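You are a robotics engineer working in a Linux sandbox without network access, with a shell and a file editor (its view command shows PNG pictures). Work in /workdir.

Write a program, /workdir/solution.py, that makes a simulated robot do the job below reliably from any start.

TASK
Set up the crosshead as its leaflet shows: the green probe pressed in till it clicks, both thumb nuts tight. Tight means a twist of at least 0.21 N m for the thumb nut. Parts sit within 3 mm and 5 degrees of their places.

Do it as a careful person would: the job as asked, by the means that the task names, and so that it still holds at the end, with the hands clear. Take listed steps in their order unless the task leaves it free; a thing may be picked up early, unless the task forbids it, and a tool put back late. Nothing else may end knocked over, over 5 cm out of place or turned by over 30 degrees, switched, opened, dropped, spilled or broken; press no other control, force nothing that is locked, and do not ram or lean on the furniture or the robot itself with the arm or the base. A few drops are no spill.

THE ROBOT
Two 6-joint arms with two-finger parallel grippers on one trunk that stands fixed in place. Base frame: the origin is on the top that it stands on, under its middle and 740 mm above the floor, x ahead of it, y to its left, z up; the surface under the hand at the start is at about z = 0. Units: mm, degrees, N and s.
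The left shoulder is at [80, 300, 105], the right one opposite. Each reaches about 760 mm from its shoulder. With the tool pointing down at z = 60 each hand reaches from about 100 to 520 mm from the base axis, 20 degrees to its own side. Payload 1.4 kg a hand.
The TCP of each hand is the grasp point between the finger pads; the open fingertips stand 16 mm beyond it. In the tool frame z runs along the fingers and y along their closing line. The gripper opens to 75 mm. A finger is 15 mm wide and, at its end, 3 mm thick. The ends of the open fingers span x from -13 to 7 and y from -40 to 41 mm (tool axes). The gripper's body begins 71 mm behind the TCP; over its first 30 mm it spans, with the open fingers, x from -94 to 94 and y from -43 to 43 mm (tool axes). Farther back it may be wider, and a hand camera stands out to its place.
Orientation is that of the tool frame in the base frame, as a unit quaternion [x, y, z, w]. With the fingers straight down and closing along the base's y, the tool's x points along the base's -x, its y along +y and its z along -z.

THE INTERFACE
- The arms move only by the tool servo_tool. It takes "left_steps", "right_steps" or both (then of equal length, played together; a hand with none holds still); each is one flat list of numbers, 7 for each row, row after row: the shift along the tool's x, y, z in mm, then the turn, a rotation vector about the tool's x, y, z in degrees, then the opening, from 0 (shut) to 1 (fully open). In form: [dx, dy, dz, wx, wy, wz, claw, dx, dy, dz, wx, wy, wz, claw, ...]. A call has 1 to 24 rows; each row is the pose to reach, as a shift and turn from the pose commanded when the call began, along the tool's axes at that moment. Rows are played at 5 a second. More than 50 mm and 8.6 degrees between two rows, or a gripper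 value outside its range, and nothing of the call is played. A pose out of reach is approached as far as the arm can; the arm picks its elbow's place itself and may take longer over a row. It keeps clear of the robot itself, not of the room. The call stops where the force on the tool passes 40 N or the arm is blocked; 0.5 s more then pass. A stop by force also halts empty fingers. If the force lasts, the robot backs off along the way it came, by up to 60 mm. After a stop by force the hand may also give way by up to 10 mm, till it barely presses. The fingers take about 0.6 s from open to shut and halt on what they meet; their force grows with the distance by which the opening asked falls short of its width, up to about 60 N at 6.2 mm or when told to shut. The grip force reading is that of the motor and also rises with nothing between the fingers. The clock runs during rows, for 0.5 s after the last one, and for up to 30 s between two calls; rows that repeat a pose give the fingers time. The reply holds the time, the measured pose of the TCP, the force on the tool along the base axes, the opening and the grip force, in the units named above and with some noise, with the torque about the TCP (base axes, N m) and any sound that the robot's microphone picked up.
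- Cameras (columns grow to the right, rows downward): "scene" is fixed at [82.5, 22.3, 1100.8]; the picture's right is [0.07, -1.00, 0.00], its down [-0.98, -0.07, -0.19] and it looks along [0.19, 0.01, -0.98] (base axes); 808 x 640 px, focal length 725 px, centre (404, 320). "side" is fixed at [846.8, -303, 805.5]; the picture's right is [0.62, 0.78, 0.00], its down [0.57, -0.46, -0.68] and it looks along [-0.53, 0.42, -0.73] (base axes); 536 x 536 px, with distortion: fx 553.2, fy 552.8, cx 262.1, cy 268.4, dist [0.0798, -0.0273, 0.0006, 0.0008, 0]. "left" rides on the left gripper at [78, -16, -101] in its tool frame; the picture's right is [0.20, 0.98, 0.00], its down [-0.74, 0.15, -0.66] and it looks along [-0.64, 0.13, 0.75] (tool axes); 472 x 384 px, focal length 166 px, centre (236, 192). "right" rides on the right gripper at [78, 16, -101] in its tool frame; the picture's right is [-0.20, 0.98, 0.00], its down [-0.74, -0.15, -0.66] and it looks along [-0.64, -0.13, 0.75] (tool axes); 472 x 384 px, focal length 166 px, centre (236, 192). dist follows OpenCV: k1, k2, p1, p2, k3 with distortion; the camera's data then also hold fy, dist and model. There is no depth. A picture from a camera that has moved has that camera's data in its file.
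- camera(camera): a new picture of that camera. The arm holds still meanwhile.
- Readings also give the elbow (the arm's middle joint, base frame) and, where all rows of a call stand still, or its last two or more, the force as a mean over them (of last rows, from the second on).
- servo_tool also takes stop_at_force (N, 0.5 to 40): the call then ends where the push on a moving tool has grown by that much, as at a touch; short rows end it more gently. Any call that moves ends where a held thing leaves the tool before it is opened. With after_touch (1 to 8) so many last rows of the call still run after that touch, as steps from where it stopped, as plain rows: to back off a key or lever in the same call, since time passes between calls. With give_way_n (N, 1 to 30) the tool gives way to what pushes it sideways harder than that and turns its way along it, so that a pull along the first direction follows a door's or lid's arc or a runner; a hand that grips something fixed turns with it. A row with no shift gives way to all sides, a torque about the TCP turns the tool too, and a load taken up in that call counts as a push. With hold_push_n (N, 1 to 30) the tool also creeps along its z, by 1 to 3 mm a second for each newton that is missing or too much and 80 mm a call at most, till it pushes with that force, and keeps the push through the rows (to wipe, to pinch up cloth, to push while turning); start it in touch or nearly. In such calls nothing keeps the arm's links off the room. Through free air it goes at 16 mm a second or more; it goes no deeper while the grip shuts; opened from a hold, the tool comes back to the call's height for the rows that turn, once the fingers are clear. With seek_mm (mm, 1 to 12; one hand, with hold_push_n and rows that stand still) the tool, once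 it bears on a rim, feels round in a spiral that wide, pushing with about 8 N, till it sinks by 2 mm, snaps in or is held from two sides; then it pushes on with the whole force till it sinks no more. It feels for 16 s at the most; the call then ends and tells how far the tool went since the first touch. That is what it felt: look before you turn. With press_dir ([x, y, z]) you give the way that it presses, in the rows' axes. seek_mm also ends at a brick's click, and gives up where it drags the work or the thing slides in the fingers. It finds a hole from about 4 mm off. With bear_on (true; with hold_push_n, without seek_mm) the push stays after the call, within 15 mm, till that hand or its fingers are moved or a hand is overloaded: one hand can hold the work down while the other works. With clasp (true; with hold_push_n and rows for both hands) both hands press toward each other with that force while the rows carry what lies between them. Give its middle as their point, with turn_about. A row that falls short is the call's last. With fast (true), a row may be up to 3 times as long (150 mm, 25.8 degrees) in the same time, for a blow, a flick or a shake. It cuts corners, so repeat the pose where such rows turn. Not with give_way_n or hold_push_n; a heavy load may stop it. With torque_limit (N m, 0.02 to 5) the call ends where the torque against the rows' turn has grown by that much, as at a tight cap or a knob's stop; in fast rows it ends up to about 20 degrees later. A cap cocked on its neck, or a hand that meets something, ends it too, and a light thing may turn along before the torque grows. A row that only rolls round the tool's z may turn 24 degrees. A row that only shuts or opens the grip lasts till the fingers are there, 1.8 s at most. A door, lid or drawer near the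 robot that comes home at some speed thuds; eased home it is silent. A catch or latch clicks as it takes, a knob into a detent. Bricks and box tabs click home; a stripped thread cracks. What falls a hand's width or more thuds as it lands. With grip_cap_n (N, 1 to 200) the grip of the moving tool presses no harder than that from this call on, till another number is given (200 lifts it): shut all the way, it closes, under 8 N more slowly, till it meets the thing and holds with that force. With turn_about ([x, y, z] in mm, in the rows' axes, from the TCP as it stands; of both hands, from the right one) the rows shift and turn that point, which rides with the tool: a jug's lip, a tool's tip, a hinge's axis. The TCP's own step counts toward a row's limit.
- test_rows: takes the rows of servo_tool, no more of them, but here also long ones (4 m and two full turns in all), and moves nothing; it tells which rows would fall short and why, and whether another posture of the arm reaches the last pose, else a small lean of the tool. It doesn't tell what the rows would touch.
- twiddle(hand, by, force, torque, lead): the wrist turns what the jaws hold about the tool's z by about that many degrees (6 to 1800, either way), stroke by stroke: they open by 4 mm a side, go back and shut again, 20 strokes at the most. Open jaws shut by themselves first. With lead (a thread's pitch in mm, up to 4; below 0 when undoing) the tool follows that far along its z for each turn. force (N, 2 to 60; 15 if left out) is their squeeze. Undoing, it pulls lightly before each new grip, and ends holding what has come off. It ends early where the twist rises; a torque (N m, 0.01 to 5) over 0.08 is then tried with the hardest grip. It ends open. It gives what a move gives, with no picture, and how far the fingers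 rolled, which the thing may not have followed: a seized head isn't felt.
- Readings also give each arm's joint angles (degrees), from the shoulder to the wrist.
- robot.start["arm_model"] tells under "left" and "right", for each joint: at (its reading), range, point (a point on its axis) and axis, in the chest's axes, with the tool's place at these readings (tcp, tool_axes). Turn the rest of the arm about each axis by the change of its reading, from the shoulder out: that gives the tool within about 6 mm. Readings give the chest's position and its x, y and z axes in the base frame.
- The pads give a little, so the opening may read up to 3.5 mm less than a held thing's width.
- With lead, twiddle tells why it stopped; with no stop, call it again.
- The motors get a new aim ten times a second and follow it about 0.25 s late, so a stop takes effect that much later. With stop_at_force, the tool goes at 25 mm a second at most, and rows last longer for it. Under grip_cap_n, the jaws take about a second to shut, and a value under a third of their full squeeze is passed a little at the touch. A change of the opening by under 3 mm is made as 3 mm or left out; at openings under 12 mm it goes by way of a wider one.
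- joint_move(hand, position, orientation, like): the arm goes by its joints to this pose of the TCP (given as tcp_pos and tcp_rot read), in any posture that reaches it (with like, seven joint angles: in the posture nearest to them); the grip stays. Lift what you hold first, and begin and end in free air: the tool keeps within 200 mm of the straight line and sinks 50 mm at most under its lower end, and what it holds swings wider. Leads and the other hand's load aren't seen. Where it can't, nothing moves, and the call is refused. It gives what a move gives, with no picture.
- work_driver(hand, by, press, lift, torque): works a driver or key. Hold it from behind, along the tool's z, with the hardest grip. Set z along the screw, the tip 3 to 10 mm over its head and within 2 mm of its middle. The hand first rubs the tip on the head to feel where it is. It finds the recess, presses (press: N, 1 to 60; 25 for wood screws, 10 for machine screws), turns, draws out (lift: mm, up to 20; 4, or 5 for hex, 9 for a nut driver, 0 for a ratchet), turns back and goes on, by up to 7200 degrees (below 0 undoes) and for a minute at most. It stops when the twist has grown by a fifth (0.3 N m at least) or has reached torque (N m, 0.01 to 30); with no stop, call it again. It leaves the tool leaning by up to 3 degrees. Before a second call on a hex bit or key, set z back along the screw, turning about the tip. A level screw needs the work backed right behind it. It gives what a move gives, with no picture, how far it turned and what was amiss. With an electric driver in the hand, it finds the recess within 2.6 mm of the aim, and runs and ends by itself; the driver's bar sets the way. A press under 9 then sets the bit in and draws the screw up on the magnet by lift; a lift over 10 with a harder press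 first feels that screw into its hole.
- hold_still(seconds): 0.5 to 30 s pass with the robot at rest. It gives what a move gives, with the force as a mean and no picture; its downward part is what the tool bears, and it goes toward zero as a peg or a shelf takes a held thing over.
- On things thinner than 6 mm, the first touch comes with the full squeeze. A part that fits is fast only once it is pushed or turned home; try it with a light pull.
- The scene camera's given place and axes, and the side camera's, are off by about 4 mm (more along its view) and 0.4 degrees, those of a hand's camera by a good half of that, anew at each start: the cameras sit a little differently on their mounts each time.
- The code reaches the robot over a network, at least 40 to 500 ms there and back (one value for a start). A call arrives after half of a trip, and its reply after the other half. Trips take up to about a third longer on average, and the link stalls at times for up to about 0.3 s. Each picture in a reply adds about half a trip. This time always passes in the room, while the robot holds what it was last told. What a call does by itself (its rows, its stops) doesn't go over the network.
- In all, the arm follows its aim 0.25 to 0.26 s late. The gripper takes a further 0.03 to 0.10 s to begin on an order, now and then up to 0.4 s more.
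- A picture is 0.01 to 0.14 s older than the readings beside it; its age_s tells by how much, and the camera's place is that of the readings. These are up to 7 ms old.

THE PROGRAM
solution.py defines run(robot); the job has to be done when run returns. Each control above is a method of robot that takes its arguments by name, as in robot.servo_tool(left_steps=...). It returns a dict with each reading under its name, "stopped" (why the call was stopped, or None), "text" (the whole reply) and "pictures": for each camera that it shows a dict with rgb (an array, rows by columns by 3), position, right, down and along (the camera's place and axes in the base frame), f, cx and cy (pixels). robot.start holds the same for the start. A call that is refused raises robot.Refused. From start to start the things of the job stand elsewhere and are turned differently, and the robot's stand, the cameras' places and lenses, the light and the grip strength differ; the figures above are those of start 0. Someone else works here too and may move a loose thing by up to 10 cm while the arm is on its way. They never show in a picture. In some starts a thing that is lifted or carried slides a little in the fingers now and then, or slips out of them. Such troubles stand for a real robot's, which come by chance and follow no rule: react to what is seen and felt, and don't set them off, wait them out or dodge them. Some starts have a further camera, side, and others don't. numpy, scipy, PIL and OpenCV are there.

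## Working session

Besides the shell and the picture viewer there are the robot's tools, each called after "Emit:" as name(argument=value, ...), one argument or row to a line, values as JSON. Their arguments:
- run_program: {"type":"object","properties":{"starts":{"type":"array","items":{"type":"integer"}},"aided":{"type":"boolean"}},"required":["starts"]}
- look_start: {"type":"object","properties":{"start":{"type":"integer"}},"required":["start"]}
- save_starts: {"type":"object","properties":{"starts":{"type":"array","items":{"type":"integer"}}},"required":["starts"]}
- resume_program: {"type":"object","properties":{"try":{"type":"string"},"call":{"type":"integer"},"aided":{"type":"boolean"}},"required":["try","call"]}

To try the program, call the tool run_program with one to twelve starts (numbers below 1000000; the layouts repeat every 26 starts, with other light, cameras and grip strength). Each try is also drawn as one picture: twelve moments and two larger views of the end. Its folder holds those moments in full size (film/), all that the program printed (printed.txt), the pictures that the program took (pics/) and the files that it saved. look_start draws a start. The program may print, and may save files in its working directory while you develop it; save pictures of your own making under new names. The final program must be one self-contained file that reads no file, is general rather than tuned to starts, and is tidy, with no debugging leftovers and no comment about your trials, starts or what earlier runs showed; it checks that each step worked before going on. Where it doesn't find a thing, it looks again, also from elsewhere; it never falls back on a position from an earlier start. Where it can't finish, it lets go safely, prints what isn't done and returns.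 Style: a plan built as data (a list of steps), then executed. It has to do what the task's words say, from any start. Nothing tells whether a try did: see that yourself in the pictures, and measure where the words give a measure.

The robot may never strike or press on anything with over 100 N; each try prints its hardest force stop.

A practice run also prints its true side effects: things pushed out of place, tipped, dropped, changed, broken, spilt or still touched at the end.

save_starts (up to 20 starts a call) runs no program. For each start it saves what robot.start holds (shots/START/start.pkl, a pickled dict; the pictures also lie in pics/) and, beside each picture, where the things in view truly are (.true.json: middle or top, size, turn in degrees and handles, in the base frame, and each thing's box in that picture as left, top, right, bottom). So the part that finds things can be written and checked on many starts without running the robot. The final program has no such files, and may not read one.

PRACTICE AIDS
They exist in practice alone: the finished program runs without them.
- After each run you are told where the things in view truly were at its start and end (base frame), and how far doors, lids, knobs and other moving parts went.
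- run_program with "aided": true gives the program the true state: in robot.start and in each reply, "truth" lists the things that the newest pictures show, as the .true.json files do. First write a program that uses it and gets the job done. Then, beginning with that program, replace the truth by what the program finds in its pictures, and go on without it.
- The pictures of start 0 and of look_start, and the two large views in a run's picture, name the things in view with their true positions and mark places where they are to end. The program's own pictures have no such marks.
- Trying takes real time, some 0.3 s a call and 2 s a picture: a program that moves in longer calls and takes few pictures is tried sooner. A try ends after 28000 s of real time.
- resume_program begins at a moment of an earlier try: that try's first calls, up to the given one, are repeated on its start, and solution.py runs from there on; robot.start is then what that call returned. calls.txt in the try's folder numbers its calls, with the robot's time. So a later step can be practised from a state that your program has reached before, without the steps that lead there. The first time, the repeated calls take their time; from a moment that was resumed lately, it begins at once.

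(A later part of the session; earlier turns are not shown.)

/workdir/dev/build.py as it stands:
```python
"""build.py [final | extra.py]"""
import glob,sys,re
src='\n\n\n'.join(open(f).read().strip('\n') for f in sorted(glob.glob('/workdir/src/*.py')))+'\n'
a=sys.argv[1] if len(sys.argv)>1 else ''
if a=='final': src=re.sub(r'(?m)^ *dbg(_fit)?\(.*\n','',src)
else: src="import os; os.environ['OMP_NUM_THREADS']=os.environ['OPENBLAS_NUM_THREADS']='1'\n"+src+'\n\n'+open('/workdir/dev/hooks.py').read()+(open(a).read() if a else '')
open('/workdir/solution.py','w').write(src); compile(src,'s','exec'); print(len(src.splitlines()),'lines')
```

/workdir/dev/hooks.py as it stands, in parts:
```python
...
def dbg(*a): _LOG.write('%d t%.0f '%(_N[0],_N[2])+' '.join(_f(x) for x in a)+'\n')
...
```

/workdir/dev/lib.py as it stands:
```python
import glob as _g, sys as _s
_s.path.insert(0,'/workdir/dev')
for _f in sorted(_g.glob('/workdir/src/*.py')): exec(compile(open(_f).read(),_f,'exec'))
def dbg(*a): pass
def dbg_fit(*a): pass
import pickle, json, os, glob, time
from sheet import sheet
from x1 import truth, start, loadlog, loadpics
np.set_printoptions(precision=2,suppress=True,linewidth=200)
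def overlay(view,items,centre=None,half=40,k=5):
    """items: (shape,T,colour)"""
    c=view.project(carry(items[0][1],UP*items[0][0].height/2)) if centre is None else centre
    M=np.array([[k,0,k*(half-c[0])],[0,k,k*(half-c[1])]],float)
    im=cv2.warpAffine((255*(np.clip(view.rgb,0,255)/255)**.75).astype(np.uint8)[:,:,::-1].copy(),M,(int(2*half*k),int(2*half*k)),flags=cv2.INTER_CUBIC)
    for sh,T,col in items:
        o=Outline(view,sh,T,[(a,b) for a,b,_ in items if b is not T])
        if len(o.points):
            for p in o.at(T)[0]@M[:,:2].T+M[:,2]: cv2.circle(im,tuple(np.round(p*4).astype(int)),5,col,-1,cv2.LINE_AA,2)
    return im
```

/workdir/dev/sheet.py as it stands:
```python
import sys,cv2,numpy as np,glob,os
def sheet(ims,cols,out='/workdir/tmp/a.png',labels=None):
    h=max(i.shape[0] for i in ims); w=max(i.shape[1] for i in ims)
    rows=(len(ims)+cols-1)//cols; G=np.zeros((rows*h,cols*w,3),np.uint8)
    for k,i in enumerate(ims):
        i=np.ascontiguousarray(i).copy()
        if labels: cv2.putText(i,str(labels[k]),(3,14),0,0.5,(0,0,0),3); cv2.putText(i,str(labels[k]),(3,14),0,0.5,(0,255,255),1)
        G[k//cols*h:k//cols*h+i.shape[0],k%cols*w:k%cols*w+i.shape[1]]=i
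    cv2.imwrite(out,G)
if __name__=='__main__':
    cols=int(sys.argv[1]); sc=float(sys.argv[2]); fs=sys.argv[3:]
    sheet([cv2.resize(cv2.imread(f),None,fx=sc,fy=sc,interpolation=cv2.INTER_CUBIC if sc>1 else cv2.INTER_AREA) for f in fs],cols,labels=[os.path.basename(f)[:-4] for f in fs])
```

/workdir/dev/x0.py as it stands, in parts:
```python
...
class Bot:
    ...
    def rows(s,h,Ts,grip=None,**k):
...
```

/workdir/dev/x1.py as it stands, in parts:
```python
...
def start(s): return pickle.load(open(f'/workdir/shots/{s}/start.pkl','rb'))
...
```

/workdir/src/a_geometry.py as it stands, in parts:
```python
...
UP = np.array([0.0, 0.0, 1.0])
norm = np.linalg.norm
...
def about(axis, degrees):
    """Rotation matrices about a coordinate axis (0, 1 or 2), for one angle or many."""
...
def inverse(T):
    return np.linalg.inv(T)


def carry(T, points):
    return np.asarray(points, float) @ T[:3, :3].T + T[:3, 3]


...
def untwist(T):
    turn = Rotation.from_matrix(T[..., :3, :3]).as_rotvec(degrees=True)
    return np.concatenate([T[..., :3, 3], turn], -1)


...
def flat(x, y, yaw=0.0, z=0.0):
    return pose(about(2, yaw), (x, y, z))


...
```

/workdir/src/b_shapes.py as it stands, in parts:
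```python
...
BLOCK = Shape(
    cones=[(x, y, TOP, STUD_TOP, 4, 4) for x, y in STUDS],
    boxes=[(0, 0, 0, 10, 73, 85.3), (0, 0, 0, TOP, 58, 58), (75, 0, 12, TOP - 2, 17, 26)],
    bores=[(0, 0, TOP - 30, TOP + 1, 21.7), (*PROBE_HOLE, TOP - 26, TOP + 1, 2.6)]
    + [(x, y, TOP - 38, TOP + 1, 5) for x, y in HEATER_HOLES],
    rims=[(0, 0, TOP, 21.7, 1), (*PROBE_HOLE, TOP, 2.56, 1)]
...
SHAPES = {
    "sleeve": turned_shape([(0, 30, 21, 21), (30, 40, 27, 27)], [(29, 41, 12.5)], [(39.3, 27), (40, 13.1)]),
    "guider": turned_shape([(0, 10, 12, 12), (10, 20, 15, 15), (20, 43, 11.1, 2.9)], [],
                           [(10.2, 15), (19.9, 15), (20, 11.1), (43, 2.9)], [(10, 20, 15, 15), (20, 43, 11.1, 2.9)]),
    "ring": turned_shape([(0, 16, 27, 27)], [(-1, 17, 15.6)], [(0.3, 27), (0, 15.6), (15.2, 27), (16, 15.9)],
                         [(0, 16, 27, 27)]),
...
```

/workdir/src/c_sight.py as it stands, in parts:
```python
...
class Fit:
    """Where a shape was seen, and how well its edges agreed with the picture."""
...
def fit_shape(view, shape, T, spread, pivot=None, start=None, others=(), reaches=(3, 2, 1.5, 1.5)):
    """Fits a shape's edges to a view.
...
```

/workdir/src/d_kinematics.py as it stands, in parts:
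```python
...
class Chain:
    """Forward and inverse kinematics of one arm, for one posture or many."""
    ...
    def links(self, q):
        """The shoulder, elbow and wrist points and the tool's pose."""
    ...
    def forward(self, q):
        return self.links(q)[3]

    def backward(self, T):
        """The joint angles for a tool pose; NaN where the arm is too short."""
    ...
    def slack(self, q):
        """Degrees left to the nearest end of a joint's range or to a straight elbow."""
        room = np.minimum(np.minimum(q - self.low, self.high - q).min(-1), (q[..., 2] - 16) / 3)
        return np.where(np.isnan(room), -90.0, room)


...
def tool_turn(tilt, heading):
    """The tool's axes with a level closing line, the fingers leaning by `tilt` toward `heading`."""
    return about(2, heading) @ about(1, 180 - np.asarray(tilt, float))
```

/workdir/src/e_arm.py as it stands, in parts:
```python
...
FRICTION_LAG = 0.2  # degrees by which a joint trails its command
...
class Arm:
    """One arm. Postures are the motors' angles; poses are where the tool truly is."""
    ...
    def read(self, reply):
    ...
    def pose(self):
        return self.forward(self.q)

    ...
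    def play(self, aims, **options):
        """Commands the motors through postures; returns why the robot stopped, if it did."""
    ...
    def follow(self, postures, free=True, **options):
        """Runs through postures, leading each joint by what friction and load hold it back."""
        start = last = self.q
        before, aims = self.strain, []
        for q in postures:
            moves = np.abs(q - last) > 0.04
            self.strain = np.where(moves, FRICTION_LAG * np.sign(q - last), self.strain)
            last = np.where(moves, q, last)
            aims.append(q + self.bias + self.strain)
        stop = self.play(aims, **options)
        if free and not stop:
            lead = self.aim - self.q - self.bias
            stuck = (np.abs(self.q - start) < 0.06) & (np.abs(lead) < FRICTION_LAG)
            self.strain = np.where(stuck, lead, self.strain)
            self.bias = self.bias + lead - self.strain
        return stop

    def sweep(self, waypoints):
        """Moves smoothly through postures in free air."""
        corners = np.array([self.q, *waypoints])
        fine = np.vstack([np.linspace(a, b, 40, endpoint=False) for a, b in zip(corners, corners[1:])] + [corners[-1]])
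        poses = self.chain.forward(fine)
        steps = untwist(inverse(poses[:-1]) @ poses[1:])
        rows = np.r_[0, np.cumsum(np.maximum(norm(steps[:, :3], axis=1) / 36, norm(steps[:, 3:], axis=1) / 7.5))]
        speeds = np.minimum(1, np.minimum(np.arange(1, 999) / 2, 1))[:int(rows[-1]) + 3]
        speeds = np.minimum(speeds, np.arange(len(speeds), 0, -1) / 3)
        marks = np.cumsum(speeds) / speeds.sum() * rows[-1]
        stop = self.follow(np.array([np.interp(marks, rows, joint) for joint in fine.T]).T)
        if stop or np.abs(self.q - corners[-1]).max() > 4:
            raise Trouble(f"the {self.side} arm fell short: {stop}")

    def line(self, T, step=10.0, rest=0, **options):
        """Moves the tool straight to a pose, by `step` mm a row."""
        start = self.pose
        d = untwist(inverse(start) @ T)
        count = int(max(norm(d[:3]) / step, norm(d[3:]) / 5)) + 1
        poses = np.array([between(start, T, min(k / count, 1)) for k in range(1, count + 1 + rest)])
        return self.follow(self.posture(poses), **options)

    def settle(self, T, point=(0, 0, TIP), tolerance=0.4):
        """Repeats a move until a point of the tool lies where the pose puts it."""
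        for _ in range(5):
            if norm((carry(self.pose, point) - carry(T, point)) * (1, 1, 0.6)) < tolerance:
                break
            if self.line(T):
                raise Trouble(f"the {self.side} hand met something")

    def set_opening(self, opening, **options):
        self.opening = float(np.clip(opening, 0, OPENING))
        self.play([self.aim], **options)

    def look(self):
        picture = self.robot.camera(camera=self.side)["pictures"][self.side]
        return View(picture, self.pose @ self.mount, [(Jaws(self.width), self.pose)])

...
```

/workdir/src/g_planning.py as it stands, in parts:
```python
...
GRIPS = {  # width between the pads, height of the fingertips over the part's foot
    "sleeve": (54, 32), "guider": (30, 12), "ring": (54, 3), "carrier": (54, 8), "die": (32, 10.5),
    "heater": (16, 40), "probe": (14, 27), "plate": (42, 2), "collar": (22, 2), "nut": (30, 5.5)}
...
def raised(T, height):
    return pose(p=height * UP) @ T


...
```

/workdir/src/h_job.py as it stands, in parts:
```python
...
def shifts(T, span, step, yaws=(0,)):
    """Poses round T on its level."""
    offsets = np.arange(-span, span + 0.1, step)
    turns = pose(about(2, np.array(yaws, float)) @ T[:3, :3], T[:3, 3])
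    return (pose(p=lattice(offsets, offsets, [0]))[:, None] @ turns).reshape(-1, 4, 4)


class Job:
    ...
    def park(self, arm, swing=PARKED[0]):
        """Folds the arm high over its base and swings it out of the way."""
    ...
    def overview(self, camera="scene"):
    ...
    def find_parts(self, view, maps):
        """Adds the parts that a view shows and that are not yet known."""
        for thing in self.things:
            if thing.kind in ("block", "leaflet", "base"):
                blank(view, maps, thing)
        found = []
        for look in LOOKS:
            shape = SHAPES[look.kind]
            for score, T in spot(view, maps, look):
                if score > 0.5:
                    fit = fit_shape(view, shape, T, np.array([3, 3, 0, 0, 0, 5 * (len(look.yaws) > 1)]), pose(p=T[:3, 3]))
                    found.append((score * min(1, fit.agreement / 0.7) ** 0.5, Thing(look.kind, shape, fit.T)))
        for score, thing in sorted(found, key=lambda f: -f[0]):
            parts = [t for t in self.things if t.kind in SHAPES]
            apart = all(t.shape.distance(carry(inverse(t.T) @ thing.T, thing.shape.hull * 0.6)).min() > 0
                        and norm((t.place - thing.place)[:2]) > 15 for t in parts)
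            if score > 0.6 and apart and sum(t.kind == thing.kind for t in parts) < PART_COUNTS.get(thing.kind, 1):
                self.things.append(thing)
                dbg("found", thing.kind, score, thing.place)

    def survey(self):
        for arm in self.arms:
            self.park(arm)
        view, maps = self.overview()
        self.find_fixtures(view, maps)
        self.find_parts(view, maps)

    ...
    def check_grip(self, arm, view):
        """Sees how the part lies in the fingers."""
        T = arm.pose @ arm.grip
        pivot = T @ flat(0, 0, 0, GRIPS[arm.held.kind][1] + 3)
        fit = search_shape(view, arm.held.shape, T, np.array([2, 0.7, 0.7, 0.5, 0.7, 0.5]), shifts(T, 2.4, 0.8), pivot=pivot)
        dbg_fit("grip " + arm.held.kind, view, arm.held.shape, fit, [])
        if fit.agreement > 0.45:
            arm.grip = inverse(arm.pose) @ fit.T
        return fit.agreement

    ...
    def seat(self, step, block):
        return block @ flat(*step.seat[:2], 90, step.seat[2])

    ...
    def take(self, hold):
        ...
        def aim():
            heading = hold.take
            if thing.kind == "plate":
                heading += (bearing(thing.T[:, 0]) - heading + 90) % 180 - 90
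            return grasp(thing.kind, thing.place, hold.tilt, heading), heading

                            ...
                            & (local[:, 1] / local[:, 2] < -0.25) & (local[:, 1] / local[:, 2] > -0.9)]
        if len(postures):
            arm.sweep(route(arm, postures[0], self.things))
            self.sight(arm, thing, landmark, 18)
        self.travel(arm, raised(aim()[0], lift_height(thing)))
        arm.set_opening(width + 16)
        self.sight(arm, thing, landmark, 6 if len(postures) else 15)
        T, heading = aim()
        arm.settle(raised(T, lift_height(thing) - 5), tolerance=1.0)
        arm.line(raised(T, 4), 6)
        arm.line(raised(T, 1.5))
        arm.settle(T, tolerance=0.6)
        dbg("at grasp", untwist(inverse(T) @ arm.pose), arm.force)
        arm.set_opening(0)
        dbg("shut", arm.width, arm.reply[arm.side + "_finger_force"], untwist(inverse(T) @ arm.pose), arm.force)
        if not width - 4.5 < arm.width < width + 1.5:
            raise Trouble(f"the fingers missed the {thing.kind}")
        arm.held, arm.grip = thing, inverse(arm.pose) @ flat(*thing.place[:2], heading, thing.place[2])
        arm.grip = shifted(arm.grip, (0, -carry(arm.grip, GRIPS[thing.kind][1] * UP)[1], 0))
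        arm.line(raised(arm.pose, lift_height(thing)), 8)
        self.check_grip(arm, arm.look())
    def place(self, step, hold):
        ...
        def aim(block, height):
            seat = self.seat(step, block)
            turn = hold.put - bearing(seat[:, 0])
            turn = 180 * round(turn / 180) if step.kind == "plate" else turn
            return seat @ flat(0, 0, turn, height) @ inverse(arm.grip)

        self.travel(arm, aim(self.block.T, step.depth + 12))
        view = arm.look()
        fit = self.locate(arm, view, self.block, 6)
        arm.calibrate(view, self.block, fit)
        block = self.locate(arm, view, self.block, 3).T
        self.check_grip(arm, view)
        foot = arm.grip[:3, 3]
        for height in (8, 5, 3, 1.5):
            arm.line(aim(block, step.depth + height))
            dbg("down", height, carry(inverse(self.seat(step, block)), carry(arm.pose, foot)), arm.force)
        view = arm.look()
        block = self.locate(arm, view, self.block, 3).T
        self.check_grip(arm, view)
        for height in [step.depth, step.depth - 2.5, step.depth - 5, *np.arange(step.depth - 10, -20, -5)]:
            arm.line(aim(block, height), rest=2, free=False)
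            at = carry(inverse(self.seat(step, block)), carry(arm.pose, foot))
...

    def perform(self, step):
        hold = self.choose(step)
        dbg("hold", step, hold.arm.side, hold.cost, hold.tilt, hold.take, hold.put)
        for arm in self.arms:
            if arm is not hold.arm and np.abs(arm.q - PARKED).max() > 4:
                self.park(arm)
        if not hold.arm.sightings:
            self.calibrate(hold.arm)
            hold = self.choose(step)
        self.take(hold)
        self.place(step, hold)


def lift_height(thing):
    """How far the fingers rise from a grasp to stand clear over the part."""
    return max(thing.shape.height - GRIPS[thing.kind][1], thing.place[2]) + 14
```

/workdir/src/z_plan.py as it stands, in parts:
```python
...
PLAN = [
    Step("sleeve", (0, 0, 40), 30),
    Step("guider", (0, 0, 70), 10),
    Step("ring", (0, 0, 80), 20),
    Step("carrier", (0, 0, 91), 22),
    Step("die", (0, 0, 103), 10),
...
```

View /workdir/tmp/a.png

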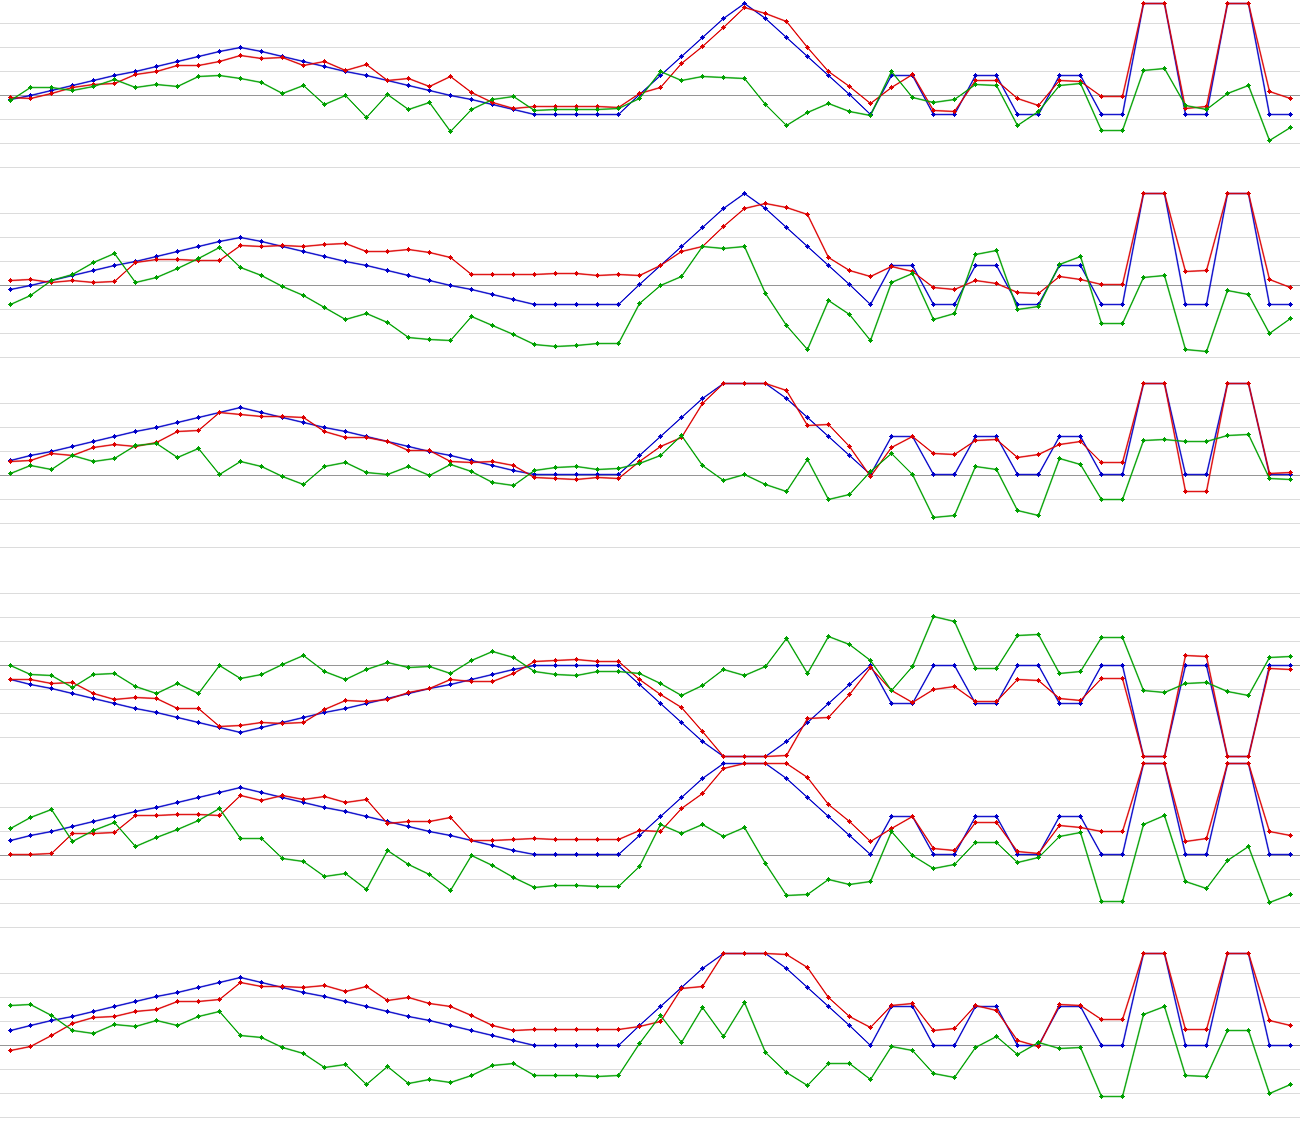

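```bash
cd /workdir; python - <<'E'
p='src/e_arm.py'; s=open(p).read()
a=s.index("        start = last = self.q\n"); b=s.index("    def sweep(")
s=s[:a]+'''        aims = []
        for step, q in zip(np.diff([self.q, *postures], axis=0), postures):
            self.strain = np.clip(self.strain + 0.7 * step, -FRICTION_LAG, FRICTION_LAG)
            aims.append(q + self.bias + self.strain)
        stop = self.play(aims, **options)
        if free and not stop:
            self.bias = self.bias + 0.6 * (postures[-1] - self.q)
        return stop

'''+s[b:]
s=s.replace('''    def set_opening(''','''    def push(self, direction, force, seconds=0.6, **options):
        """Lets the tool creep along a direction till it pushes with a force."""
        self.play([self.aim] * round(5 * seconds), hold_push_n=force, press_dir=(direction @ self.pose[:3, :3]).tolist(), **options)
        dbg("push", self.reply["text"][:self.reply["text"].find("clock")][-400:].strip(), self.force)

    def set_opening(''')
s=s.replace("""        speeds = np.minimum(1, np.minimum(np.arange(1, 999) / 2, 1))[:int(rows[-1]) + 3]
        speeds = np.minimum(speeds, np.arange(len(speeds), 0, -1) / 3)
""","""        ticks = np.arange(1, int(rows[-1]) + 4)
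        speeds = np.minimum(np.minimum(ticks / 2, ticks[::-1] / 3), 1)
""")
open(p,'w').write(s)
p='src/h_job.py'; s=open(p).read()
a=s.index("        foot = arm.grip[:3, 3]\n"); b=s.index("    def perform(")
s=s[:a]+'''
        def foot():
            return carry(inverse(self.seat(step, block)), carry(arm.pose, arm.grip[:3, 3]))

        arm.line(aim(block, step.depth + 7))
        arm.settle(aim(block, step.depth + 3.5), arm.grip[:3, 3], 0.7)
        dbg("above", foot(), arm.force)
        arm.line(aim(block, -12), 4, free=False, stop_at_force=6)
        dbg("down", foot(), arm.force)
        if foot()[2] > 3:
            dbg_fit("stuck", arm.look(), arm.held.shape, Fit(arm.pose @ arm.grip, 0, 0, 0, 0), [])
            arm.push(-UP, 10, seek_mm=3)
            dbg("sought", foot(), arm.force)
        at = foot()
        dbg("seat", step.kind, at[2] + step.seat[2])
        view = arm.look()
        dbg_fit("seated", view, arm.held.shape, fit_shape(view, arm.held.shape, arm.pose @ arm.grip, np.array([2, 2, 2, 1, 1, 1.0])), [])
        thing = arm.held
        thing.T, thing.fitted = self.seat(step, self.block.T) @ flat(0, 0, 0, at[2]), True
        arm.set_opening(GRIPS[step.kind][0] + 8)
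        arm.held = None
        arm.line(raised(arm.pose, step.depth + 20), 8)

    def refind(self):
        """Forgets the loose parts and looks for them anew."""
        for arm in self.arms:
            self.park(arm)
        self.things = [t for t in self.things if t.fitted or t.kind not in SHAPES]
        self.find_parts(*self.overview())

    def perform(self, step):
        for attempt in range(3):
            try:
                return self.attempt(step)
            except Trouble as trouble:
                dbg("TROUBLE", trouble)
                if any(a.held for a in self.arms):
                    raise
                self.refind()

    def attempt(self, step):
'''+s[b+len("    def perform(self, step):\n"):]
s=s.replace('''        arm.settle(raised(T, lift_height(thing) - 5), tolerance=1.0)
        arm.line(raised(T, 4), 6)
        arm.line(raised(T, 1.5))
        arm.settle(T, tolerance=0.6)
''','''        arm.settle(raised(T, lift_height(thing) - 6), tolerance=1.5)
        arm.line(raised(T, 4), 6)
        arm.settle(T, tolerance=0.9)
''')
s=s.replace('''np.array([2, 0.7, 0.7, 0.5, 0.7, 0.5]), shifts(T, 2.4, 0.8), pivot=pivot)''','''np.array([2, 0.7, 0.7, 0.5, 0.7, 0.5]), shifts(T, 2.4, 0.8), pivot=pivot,
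                           others=[(BLOCK, self.block.T)])''')
s=s.replace('''            if thing.kind in ("block", "leaflet", "base"):''','''            if thing.kind in ("block", "leaflet", "base"):''')
open(p,'w').write(s)
E
cat > dev/e1.py <<'E'
def devrun(robot):
    job=Job(robot); job.survey()
    for step in PLAN[:14]: job.perform(step)
E
cat > dev/lg.sh <<'E'
#!/bin/bash
# lg.sh [run] : compact log
r=${1:-$(ls -d /workdir/runs/*|tail -1)}; [ -d "$r" ] || r=$(ls -d /workdir/runs/$1*|tail -1)
grep -v -E " (found|calibrated) " $r/log.txt | sed -E 's/ +/ /g; s/\[ /[/g; s/Step\(kind=//' | cut -c1-${W:-260}
E
chmod +x dev/lg.sh; python dev/build.py dev/e1.py
```

```text
1287 lines
```

Emit:
run_program(
  starts=[0],
)

```text
start 0: the program ran to its end; ended at 163 s after 125 calls; force stops 0; side effects: none; picture: runs/012_start0/film.png
truly, at the start (base frame, mm): flow sleeve middle [339.0, 306.0, 20.0], turned -126.0 degrees; brass guider middle [468.0, 252.0, 22.0], turned -176.0 degrees; melt ring middle [242.0, 438.0, 8.0], turned 2.0 degrees; die carrier middle [524.0, 328.0, 11.0], turned 9.0 degrees; nosed die middle [230.0, 236.0, 13.0], turned -85.0 degrees; clamp plate middle [245.0, -90.0, 5.0], turned -106.0 degrees; thrust collar middle [448.0, 147.0, 5.0], turned 154.0 degrees; thrust collar middle [282.0, -207.0, 5.0], turned 37.0 degrees; cartridge heater middle [552.0, 87.0, 29.0], turned -161.0 degrees; cartridge heater middle [210.0, 9.0, 29.0], turned -168.0 degrees; cartridge heater middle [421.0, 26.0, 29.0], turned 98.0 degrees; cartridge heater middle [430.0, -316.0, 29.0], turned 170.0 degrees; thumb nut middle [325.0, -144.0, 7.0], turned 171.0 degrees; thumb nut middle [146.0, 137.0, 7.0], turned -137.0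 degrees; heat probe middle [470.0, -5.0, 45.0], turned -90.0 degrees; die polish tin middle [680.0, -405.0, 18.0], turned -42.0 degrees
truly, at the end (base frame, mm): flow sleeve middle [325.0, 125.0, 60.0], turned 155.0 degrees; brass guider middle [325.0, 125.0, 90.0], turned 104.0 degrees; melt ring middle [324.0, 125.0, 88.0], turned -108.0 degrees; die carrier middle [324.0, 125.0, 101.0], turned -51.0 degrees; nosed die middle [230.0, 236.0, 13.0], turned -85.0 degrees; clamp plate middle [245.0, -90.0, 5.0], turned -106.0 degrees; thrust collar middle [448.0, 147.0, 5.0], turned 154.0 degrees; thrust collar middle [282.0, -207.0, 5.0], turned 37.0 degrees; cartridge heater middle [552.0, 87.0, 29.0], turned -161.0 degrees; cartridge heater middle [210.0, 9.0, 29.0], turned -168.0 degrees; cartridge heater middle [421.0, 26.0, 29.0], turned 98.0 degrees; cartridge heater middle [430.0, -316.0, 29.0], turned 170.0 degrees; thumb nut middle [325.0, -144.0, 7.0], turned 171.0 degrees; thumb nut middle [146.0, 137.0, 7.0], turned -137.0 degrees; heat probe middle [470.0, -5.0, 45.0], turned -90.0 degrees
olution.py", line 1196, in refind
    self.park(arm)
    ~~~~~~~~~^^^^^
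  File "solution.py", line 974, in park
    arm.sweep([*route(arm, folded, self.others(arm.held)), parked])
    ~~~~~~~~~^^^^^^^^^^^^^^^^^^^^^^^^^^^^^^^^^^^^^^^^^^^^^^^^^^^^^^
  File "solution.py", line 623, in sweep
    raise Trouble(f"the {self.side} arm fell short: {stop}")
<run_path>.Trouble: the left arm fell short: None
```

```bash
cd /workdir; dev/lg.sh | grep -v -E "locate|sighted|at grasp" | head -150
```

```text
5 t14 block [0.88 0.65 0.84 0.65] [1.00 0.97 0.00 1.00]
5 t14 rack 1.02 [472.93 -99.77] 0.00
5 t14 leaflet 1.11 [580.59 113.94] 3.00
5 t14 hold 'sleeve', seat=(0, 0, 40), depth=30, finish='') left 2.70 10.00 0.00 280.00
26 t43 shut 53.20 60.20 [0.17 -0.11 0.54 -0.06 0.09 0.06] [-0.05 -0.19 0.7 ]
28 t44 #9 grip sleeve agree 0.83 n 84 [0.35 0.37 -0.13 -0. 0.1 0. ]
30 t48 #12 grip sleeve agree 0.68 n 77 [-0.25 0.56 -0.11 -0.08 0.22 0. ]
34 t51 above [-0.07 0.06 33.21] [-1.5 1.4 -5.1]
35 t54 STOPPED stopped in row 11 (left hand): the force on the tool changed by as much as was asked; the commanded pose now lies on the row's line, as far along as the tool got
35 t54 down [-2.06 -1.17 0.48] [-1.1 1.3 -1.4]
35 t54 seat sleeve 40.48
36 t54 #13 seated agree 0.59 n 82 [0.24 0.24 -0.34 -0.21 0.3 -0. ]
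38 t57 hold 'guider', seat=(0, 0, 70), depth=10, finish='') left 3.18 10.00 350.00 270.00
49 t70 shut 28.60 59.70 [0.01 -0.16 0.54 0.04 -0.09 0.07] [-1.9 0.34 0.55]
51 t72 #16 grip guider agree 0.72 n 112 [0.2 0.53 -0.02 -0.02 -0.08 0. ]
53 t76 #19 grip guider agree 0.76 n 66 [0.33 -0. -0.01 0. 0.03 0. ]
59 t80 above [-0.44 -0.65 14.44] [-3.3 1.3 -4.2]
60 t82 STOPPED stopped in row 6 (left hand): the force on the tool changed by as much as was asked; the commanded pose now lies on the row's line, as far along as the tool got
60 t82 down [-1.74 -0.17 0.51] [-0.5 0.5 -1.2]
60 t82 seat guider 70.51
61 t82 #20 seated agree 0.59 n 102 [0.45 0.08 -0.31 -0.04 0.09 0. ]
63 t84 hold 'ring', seat=(0, 0, 80), depth=20, finish='') left 2.37 10.00 40.00 290.00
74 t99 shut 52.80 60.20 [0.52 0.15 0.66 -0.01 0.28 -0.03] [-0.42 0.68 1.1 ]
76 t100 #23 grip ring agree 0.85 n 138 [0.08 0.22 0.22 -0.02 -0.61 -0. ]
78 t105 #26 grip ring agree 0.87 n 137 [-0.1 -0.05 0.06 0.1 -0.22 0. ]
83 t109 above [-0.21 -0.46 24.14] [0.9 0. -1.9]
84 t111 STOPPED stopped in row 9 (left hand): the force on the tool changed by as much as was asked; the commanded pose now lies on the row's line, as far along as the tool got
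84 t111 down [-0.09 -0.3 0.43] [-0.4 0.4 -1.1]
84 t111 seat ring 80.43
85 t111 #27 seated agree 0.58 n 138 [0.43 0.03 -0.48 0.17 -0.11 0. ]
87 t114 hold 'carrier', seat=(0, 0, 91), depth=22, finish='') left 3.42 15.00 0.00 300.00
96 t126 shut 53.00 59.80 [0.06 -0.34 0.83 -0.08 -0.2 0.06] [-2.76 0.01 -0.07]
98 t127 #30 grip carrier agree 0.66 n 123 [0.58 0.42 0.49 0.07 -0.27 0. ]
100 t132 #33 grip carrier agree 0.60 n 120 [-0.04 -0.01 -0.15 -0. -0.13 -0. ]
106 t137 above [-0.55 -0.71 25.86] [0.6 0.1 -1.8]
107 t139 STOPPED stopped in row 10 (left hand): the force on the tool changed by as much as was asked; the commanded pose now lies on the row's line, as far along as the tool got
107 t139 down [-0.52 -0.1 -0.16] [1. 0. -1.8]
107 t139 seat carrier 90.84
108 t139 #34 seated agree 0.67 n 120 [0.12 0.07 -0.16 -0.04 -0.5 -0. ]
110 t142 hold 'die', seat=(0, 0, 103), depth=10, finish='') left 2.92 10.00 330.00 290.00
123 t156 shut 0.00 41.50 [-4.56 0.3 -16.4 0.2 -0.24 0.15] [-0.3 -0.21 1.83]
123 t156 TROUBLE the fingers missed the die
125 t163 Traceback (most recent call last):
 File "solution.py", line 1203, in perform
 return self.attempt(step)
 ~~~~~~~~~~~~^^^^^^
 File "solution.py", line 1219, in attempt
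 self.take(hold)
 ~~~~~~~~~^^^^^^
 File "solution.py", line 1149, in take
 raise Trouble(f"the fingers missed the {thing.kind}")
<run_path>.Trouble: the fingers missed the die

During handling of the above exception, another exception occurred:

Traceback (most recent call last):
 File "solution.py", line 1282, in run
 try: globals().get('devrun',_run)(_Robot(robot))
 ~~~~~~~~~~~~~~~~~~~~~~~~~~~~^^^^^^^^^^^^^^^
 File "solution.py", line 1287, in devrun
 for step in PLAN[:14]: job.perform(step)
 ~~~~~~~~~~~^^^^^^
 File "solution.py", line 1208, in perform
 self.refind()
 ~~~~~~~~~~~^^
 File "solution.py", line 1196, in refind
 self.park(arm)
 ~~~~~~~~~^^^^^
 File "solution.py", line 974, in park
 arm.sweep([*route(arm, folded, self.others(arm.held)), parked])
 ~~~~~~~~~^^^^^^^^^^^^^^^^^^^^^^^^^^^^^^^^^^^^^^^^^^^^^^^^^^^^^^
 File "solution.py", line 623, in sweep
 raise Trouble(f"the {self.side} arm fell short: {stop}")
<run_path>.Trouble: the left arm fell short: None

125 t163 END real 158
```

```bash
cd /workdir; dev/lg.sh | sed -n '/hold .die/,/TROUBLE/p'; tail -14 runs/012_start0/calls.txt | cut -c1-200; cd dev; python sheet.py 6 0.8 $(ls ../runs/012_start0/f0*.jpg | tail -24)
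```

```text
110 t142 hold 'die', seat=(0, 0, 103), depth=10, finish='') left 2.92 10.00 330.00 290.00
112 t145 #35 locate die agree 0.97 n 85 [-1.24 4.15 1.99 -0.01 0.09 -0. ]
112 t145 sighted die [227.69 235.51 1.97] [228.11 234.66 0. ] 0.97
115 t148 #36 locate die agree 0.94 n 82 [-1.24 -0.64 1.75 -0.06 -0.03 -0. ]
115 t148 sighted die [226.88 234.04 1.72] [228.21 233.52 0. ] 0.94
122 t155 at grasp [-3.33 -0.03 -16.34 0.12 0.16 0.25] [0.3 -0.6 0.3]
123 t156 shut 0.00 41.50 [-4.56 0.3 -16.4 0.2 -0.24 0.15] [-0.3 -0.21 1.83]
123 t156 TROUBLE the fingers missed the die
112 145.0 s camera
113 147.3 s servo_tool
114 148.2 s servo_tool
115 148.3 s camera
116 149.2 s servo_tool
117 150.2 s servo_tool
118 151.2 s servo_tool
119 152.1 s servo_tool
120 153.1 s servo_tool
121 154.1 s servo_tool
122 155.0 s servo_tool
123 156.0 s servo_tool
124 161.4 s servo_tool
125 163.3 s servo_tool
```

View /workdir/tmp/a.png

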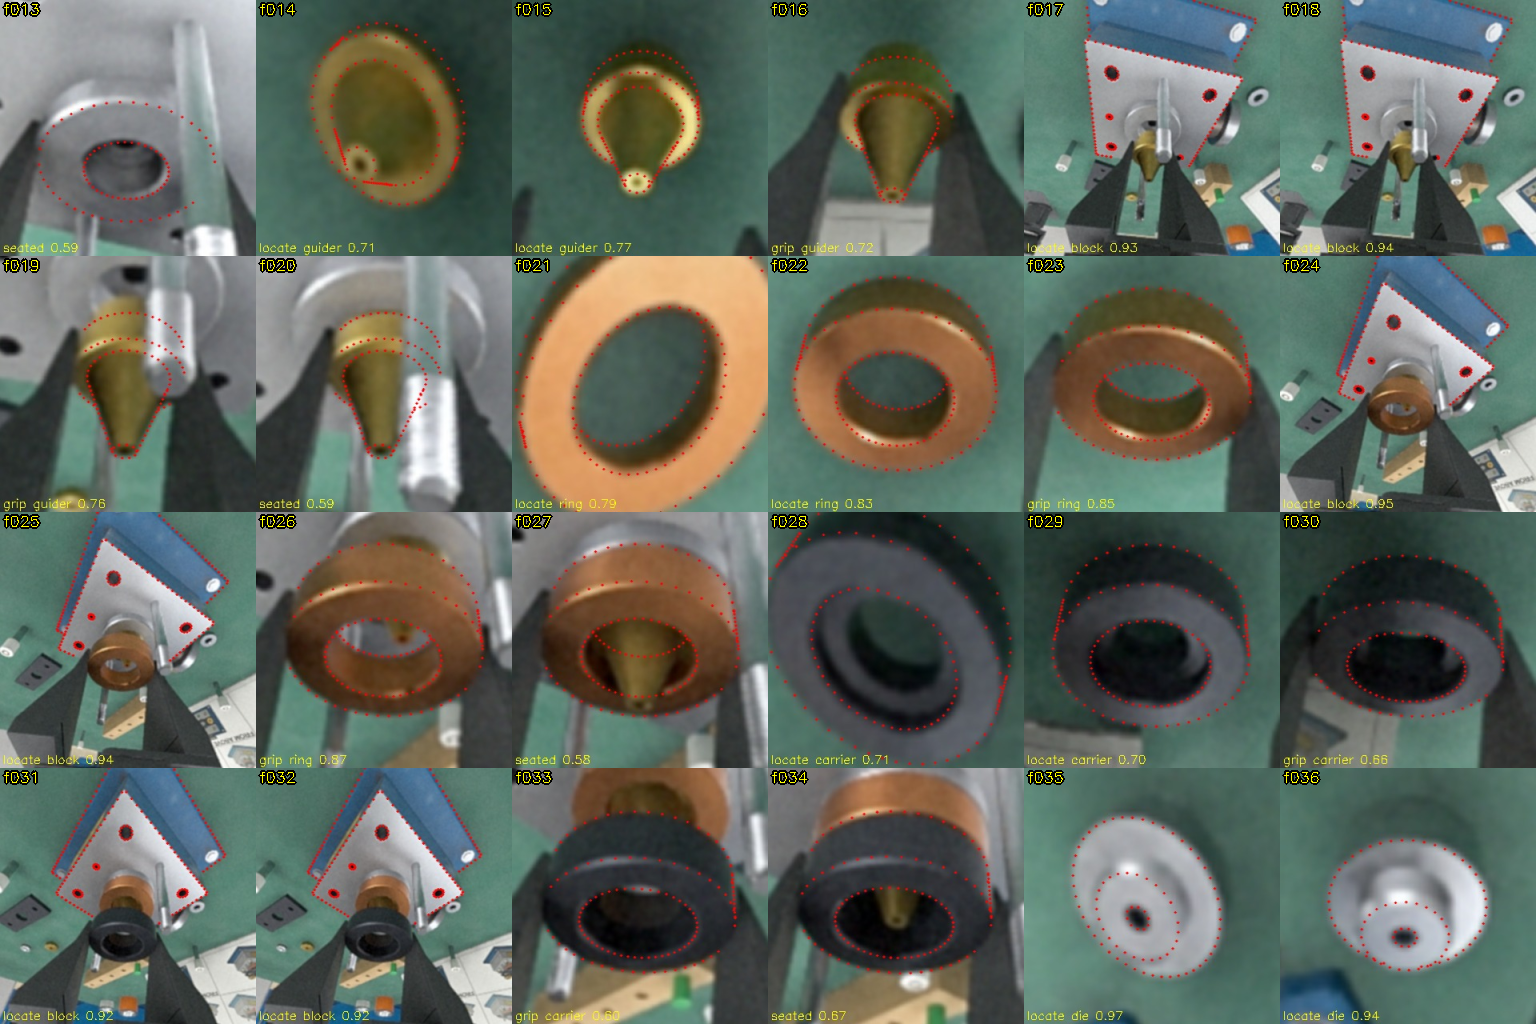

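```bash
cd /workdir; cat > dev/e2.py <<'E'
def devrun(robot):
    arm=Arm(robot,'left'); D=[]
    arm.sweep([np.array([0,20,80,70,90,0.])]); c=arm.chain.forward(arm.aim)
    for bear in (0,-60):
      for z in (20,60,130):
        for tilt in (-10,10,30):
            for roll in ((0,30,-30,60,-60,90) if bear==0 else (0,)):
                rs=np.arange(310,79,-10.); P=np.array([pose(tool_turn(tilt,bear+roll),np.r_[arm.chain.base[:2]+r*about(2,bear)[:2,0],z]) for r in rs])
                try: r=robot.test_rows(left_steps=np.c_[untwist(inverse(c)@P),np.ones(len(P))].ravel().tolist())
                except robot.Refused as e: dbg(e); continue
                D.append((bear,z,tilt,roll,rs,P,{k:v for k,v in r.items() if k!='pictures'}))
    _pk.dump(D,open('tr.pkl','wb'))
E
python dev/build.py dev/e2.py
```

```text
1296 lines
```

Emit:
run_program(
  starts=[0],
)

```text
start 0: the program ran to its end; ended at 5 s after 64 calls; force stops 0; side effects: none; picture: runs/013_start0/film.png
truly, at the start (base frame, mm): flow sleeve middle [339.0, 306.0, 20.0], turned -126.0 degrees; brass guider middle [468.0, 252.0, 22.0], turned -176.0 degrees; melt ring middle [242.0, 438.0, 8.0], turned 2.0 degrees; die carrier middle [524.0, 328.0, 11.0], turned 9.0 degrees; nosed die middle [230.0, 236.0, 13.0], turned -85.0 degrees; clamp plate middle [245.0, -90.0, 5.0], turned -106.0 degrees; thrust collar middle [448.0, 147.0, 5.0], turned 154.0 degrees; thrust collar middle [282.0, -207.0, 5.0], turned 37.0 degrees; cartridge heater middle [552.0, 87.0, 29.0], turned -161.0 degrees; cartridge heater middle [210.0, 9.0, 29.0], turned -168.0 degrees; cartridge heater middle [421.0, 26.0, 29.0], turned 98.0 degrees; cartridge heater middle [430.0, -316.0, 29.0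], turned 170.0 degrees; thumb nut middle [325.0, -144.0, 7.0], turned 171.0 degrees; thumb nut middle [146.0, 137.0, 7.0], turned -137.0 degrees; heat probe middle [470.0, -5.0, 45.0], turned -90.0 degrees; die polish tin middle [680.0, -405.0, 18.0], turned -42.0 degrees
truly, at the end (base frame, mm): flow sleeve middle [339.0, 306.0, 20.0], turned -126.0 degrees; brass guider middle [468.0, 252.0, 22.0], turned -176.0 degrees; melt ring middle [242.0, 438.0, 8.0], turned 2.0 degrees; die carrier middle [524.0, 328.0, 11.0], turned 9.0 degrees; nosed die middle [230.0, 236.0, 13.0], turned -85.0 degrees; clamp plate middle [245.0, -90.0, 5.0], turned -106.0 degrees; thrust collar middle [448.0, 147.0, 5.0], turned 154.0 degrees; thrust collar middle [282.0, -207.0, 5.0], turned 37.0 degrees; cartridge heater middle [552.0, 87.0, 29.0], turned -161.0 degrees; cartridge heater middle [210.0, 9.0, 29.0], turned -168.0 degrees; cartridge heater middle [421.0, 26.0, 29.0], turned 98.0 degrees; cartridge heater middle [430.0, -316.0, 29.0], turned 170.0 degrees; thumb nut middle [325.0, -144.0, 7.0], turned 171.0 degrees; thumb nut middle [146.0, 137.0, 7.0], turned -137.0 degrees; heat probe middle [470.0, -5.0, 45.0], turned -90.0 degrees; crosshead leaflet middle [679.0, 125.0, 133.0], turned -90.0 degrees
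```

```bash
cd /workdir; dev/lg.sh | head -5; python -c "
import pickle,glob
D=pickle.load(open(sorted(glob.glob('runs/*'))[-1]+'/tr.pkl','rb')); print(len(D))
for d in D[6:8]+D[11:12]: print(d[:4],d[6]['text'][:700], str(d[6].get('left hand would fall short'))[:300])
"
```

```text
64 t1 END real 9
63
(0, 20, 10, 0) left hand would fall short: row 14, 15, 16, 17, 18, 19, 20, 21, 22, 23, 24 (row 14: the arm would meet the robot's body; short by 6.0 mm and 0.0 degrees; no clear posture reaches the last pose from here) row 14, 15, 16, 17, 18, 19, 20, 21, 22, 23, 24 (row 14: the arm would meet the robot's body; short by 6.0 mm and 0.0 degrees; no clear posture reaches the last pose from here)
(0, 20, 10, 30) left hand would fall short: row 21, 22, 23, 24 (row 21: the arm would meet the robot's body; short by 8.0 mm and 0.0 degrees; no clear posture reaches the last pose from here; it does with the tool turned by [-15.0, 26.0, 0.0] degrees about the base axes) row 21, 22, 23, 24 (row 21: the arm would meet the robot's body; short by 8.0 mm and 0.0 degrees; no clear posture reaches the last pose from here; it does with the tool turned by [-15.0, 26.0, 0.0] degrees about the base axes)
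(0, 20, 10, 90) left hand would fall short: row 20, 21, 22, 23, 24 (row 20: the arm would meet the robot's body; short by 12.0 mm and 0.0 degrees; no clear posture reaches the last pose from here) row 20, 21, 22, 23, 24 (row 20: the arm would meet the robot's body; short by 12.0 mm and 0.0 degrees; no clear posture reaches the last pose from here)
```

```bash
cd /workdir/dev; cat > t8.py <<'E'
from lib import *
import re
D=pickle.load(open('../runs/013_start0/tr.pkl','rb')); ch=Chain(start(0),'left')
for b,z,t,ro,rs,P,r in D:
    m=re.search(r'\(row (\d+): ([^;]*); short by ([\d.]+) mm and ([\d.]+)',r['text']); q=ch.backward(P); sl=ch.slack(q); k0=np.argmax(sl<0) if (sl<0).any() else 99
    if not m: print(b,z,t,ro,'ok',k0); continue
    k=int(m[1])-1
    if 'body' not in m[2]: continue
    T=P[k]; cam=carry(T,(74,-16,-105))-ch.base*(1,1,0); sh,el,wr,_=ch.links(q[k]); c=cam+ch.base*(1,1,0); u=np.clip((c-sh)@(el-sh)/264**2,0,1)
    print(b,z,t,ro,'r',rs[k],'short',m[3],'cam r %.0f z %.0f'%(norm(cam[:2]),cam[2]),cam[:2].round(),'to upper arm %.0f'%norm(c-sh-u*(el-sh)),'q',q[k].round(),'slack %.0f'%sl[k])
E
python t8.py | sed -E 's/ +/ /g'
```

```text
0 20 -10 0 r 140.0 short 4.0 cam r 87 z 136 [ 85. -16.] to upper arm 69 q [ -0. -4. 136. 58. 90. -0.] slack 30
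0 20 -10 30 r 80.0 short 6.0 cam r 58 z 136 [ 41. -41.] to upper arm 54 q [-14. -20. 148. 62. 87. 16.] slack 26
0 20 -10 -30 r 140.0 short 4.0 cam r 86 z 136 [85. 13.] to upper arm 70 q [ 10. -5. 137. 58. 93. -20.] slack 30
0 20 -10 60 r 100.0 short 6.0 cam r 103 z 136 [ 87. -55.] to upper arm 97 q [-25. -20. 148. 60. 84. 35.] slack 27
0 20 -10 -60 r 100.0 short 7.0 cam r 71 z 136 [59. 39.] to upper arm 66 q [ 25. -20. 148. 60. 96. -35.] slack 27
0 20 -10 90 r 120.0 short 9.0 cam r 147 z 136 [136. -55.] to upper arm 139 q [-31. -24. 150. 59. 81. 59.] slack 25
0 20 10 0 r 180.0 short 6.0 cam r 90 z 111 [ 89. -16.] to upper arm 71 q [ -0. -16. 142. 44. 90. -0.] slack 33
0 20 10 30 r 110.0 short 8.0 cam r 71 z 111 [ 39. -59.] to upper arm 64 q [ -3. -36. 152. 55. 94. 26.] slack 23
0 20 10 -30 r 160.0 short 9.0 cam r 80 z 111 [73. 32.] to upper arm 63 q [ 2. -21. 145. 47. 85. -27.] slack 30
0 20 10 60 r 120.0 short 8.0 cam r 124 z 111 [ 88. -87.] to upper arm 112 q [ -6. -33. 151. 56. 98. 54.] slack 24
0 20 10 -60 r 120.0 short 6.0 cam r 93 z 111 [61. 71.] to upper arm 84 q [ 6. -33. 151. 56. 82. -54.] slack 24
0 20 10 90 r 120.0 short 12.0 cam r 164 z 111 [136. -91.] to upper arm 149 q [ -7. -34. 151. 61. 100. 83.] slack 24
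0 20 30 0 r 200.0 short 5.0 cam r 85 z 74 [ 83. -16.] to upper arm 72 q [ -0. -33. 154. 28. 90. -0.] slack 21
0 20 30 30 r 140.0 short 10.0 cam r 86 z 74 [ 47. -72.] to upper arm 79 q [ 13. -48. 158. 47. 110. 38.] slack 17
0 20 30 -30 r 160.0 short 6.0 cam r 68 z 74 [51. 44.] to upper arm 60 q [-11. -41. 156. 41. 71. -37.] slack 19
0 20 30 60 r 130.0 short 5.0 cam r 139 z 74 [ 86. -109.] to upper arm 126 q [ 20. -37. 154. 58. 119. 78.] slack 21
0 20 30 -60 r 120.0 short 11.0 cam r 105 z 74 [48. 93.] to upper arm 96 q [-22. -40. 155. 60. 60. -81.] slack 20
0 20 30 90 r 120.0 short 10.0 cam r 179 z 74 [ 136. -117.] to upper arm 163 q [ 21. -26. 149. 68. 118. 113.] slack 5
0 60 -10 0 r 110.0 short 11.0 cam r 58 z 176 [ 55. -16.] to upper arm 55 q [ -0. -15. 135. 70. 90. -0.] slack 18
0 60 -10 30 ok 99
0 60 -10 -30 r 110.0 short 11.0 cam r 56 z 176 [55. 13.] to upper arm 55 q [ 12. -16. 136. 70. 93. -18.] slack 18
0 60 -10 60 r 100.0 short 11.0 cam r 103 z 176 [ 87. -55.] to upper arm 106 q [-25. -23. 140. 71. 84. 35.] slack 17
0 60 -10 -60 r 100.0 short 11.0 cam r 71 z 176 [59. 39.] to upper arm 75 q [ 25. -23. 140. 71. 96. -35.] slack 17
0 60 -10 90 r 120.0 short 8.0 cam r 147 z 176 [136. -55.] to upper arm 150 q [-31. -27. 142. 70. 81. 59.] slack 18
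0 60 10 0 r 160.0 short 9.0 cam r 71 z 151 [ 69. -16.] to upper arm 65 q [ -0. -24. 137. 57. 90. -0.] slack 31
0 60 10 30 r 90.0 short 5.0 cam r 62 z 151 [ 19. -59.] to upper arm 67 q [ -4. -43. 145. 69. 94. 26.] slack 19
0 60 10 -30 r 150.0 short 5.0 cam r 71 z 151 [63. 32.] to upper arm 67 q [ 3. -27. 139. 59. 85. -27.] slack 29
0 60 10 60 r 120.0 short 6.0 cam r 124 z 151 [ 88. -87.] to upper arm 121 q [ -6. -35. 142. 67. 98. 54.] slack 21
0 60 10 -60 r 120.0 short 8.0 cam r 93 z 151 [61. 71.] to upper arm 93 q [ 6. -35. 142. 67. 82. -54.] slack 21
0 60 10 90 r 120.0 short 10.0 cam r 164 z 151 [136. -91.] to upper arm 156 q [ -7. -35. 142. 72. 100. 83.] slack 16
0 60 30 0 r 200.0 short 13.0 cam r 85 z 114 [ 83. -16.] to upper arm 66 q [ -0. -35. 146. 39. 90. -0.] slack 29
0 60 30 30 r 110.0 short 6.0 cam r 74 z 114 [ 17. -72.] to upper arm 67 q [ 18. -57. 150. 65. 112. 43.] slack 23
0 60 30 -30 r 170.0 short 13.0 cam r 75 z 114 [61. 44.] to upper arm 59 q [-10. -40. 147. 49. 71. -36.] slack 28
0 60 30 60 r 130.0 short 8.0 cam r 139 z 114 [ 86. -109.] to upper arm 122 q [ 20. -39. 145. 68. 119. 78.] slack 20
0 60 30 -60 r 130.0 short 11.0 cam r 109 z 114 [58. 93.] to upper arm 95 q [-20. -39. 145. 68. 61. -78.] slack 20
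0 60 30 90 r 120.0 short 8.0 cam r 179 z 114 [ 136. -117.] to upper arm 161 q [ 21. -29. 141. 79. 118. 113.] slack 5
0 130 -10 60 r 100.0 short 5.0 cam r 103 z 246 [ 87. -55.] to upper arm 126 q [-25. -25. 125. 88. 84. 35.] slack 0
0 130 -10 -60 r 100.0 short 4.0 cam r 71 z 246 [59. 39.] to upper arm 96 q [ 25. -25. 125. 88. 96. -35.] slack 0
0 130 10 0 ok 99
0 130 10 30 ok 99
0 130 10 -30 ok 99
0 130 10 60 r 90.0 short 13.0 cam r 105 z 221 [ 58. -87.] to upper arm 134 q [ -7. -41. 128. 86. 98. 52.] slack 2
0 130 10 -60 r 100.0 short 4.0 cam r 82 z 221 [41. 71.] to upper arm 111 q [ 7. -38. 128. 85. 82. -53.] slack 3
0 130 30 0 r 140.0 short 9.0 cam r 28 z 184 [ 23. -16.] to upper arm 64 q [ -0. -49. 134. 65. 90. -0.] slack 23
0 130 30 30 ok 99
0 130 30 -30 ok 99
-60 20 -10 0 r 140.0 short 4.0 cam r 87 z 136 [ 29. -82.] to upper arm 69 q [ 60. -4. 136. 58. 90. -0.] slack 30
-60 20 10 0 r 180.0 short 6.0 cam r 90 z 111 [ 31. -85.] to upper arm 71 q [ 60. -16. 142. 44. 90. 0.] slack 33
-60 20 30 0 r 220.0 short 5.0 cam r 105 z 74 [ 38. -98.] to upper arm 90 q [ 60. -26. 151. 25. 90. -0.] slack 24
-60 60 -10 0 r 110.0 short 11.0 cam r 58 z 176 [ 14. -56.] to upper arm 55 q [ 60. -15. 135. 70. 90. -0.] slack 18
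-60 60 10 0 r 160.0 short 9.0 cam r 71 z 151 [ 21. -68.] to upper arm 65 q [ 60. -24. 137. 57. 90. 0.] slack 31
-60 60 30 0 r 200.0 short 12.0 cam r 85 z 114 [ 28. -80.] to upper arm 66 q [ 60. -35. 146. 39. 90. -0.] slack 29
-60 130 10 0 ok 99
-60 130 30 0 r 140.0 short 9.0 cam r 28 z 184 [ -2. -28.] to upper arm 64 q [ 60. -49. 134. 65. 90. 0.] slack 23
```

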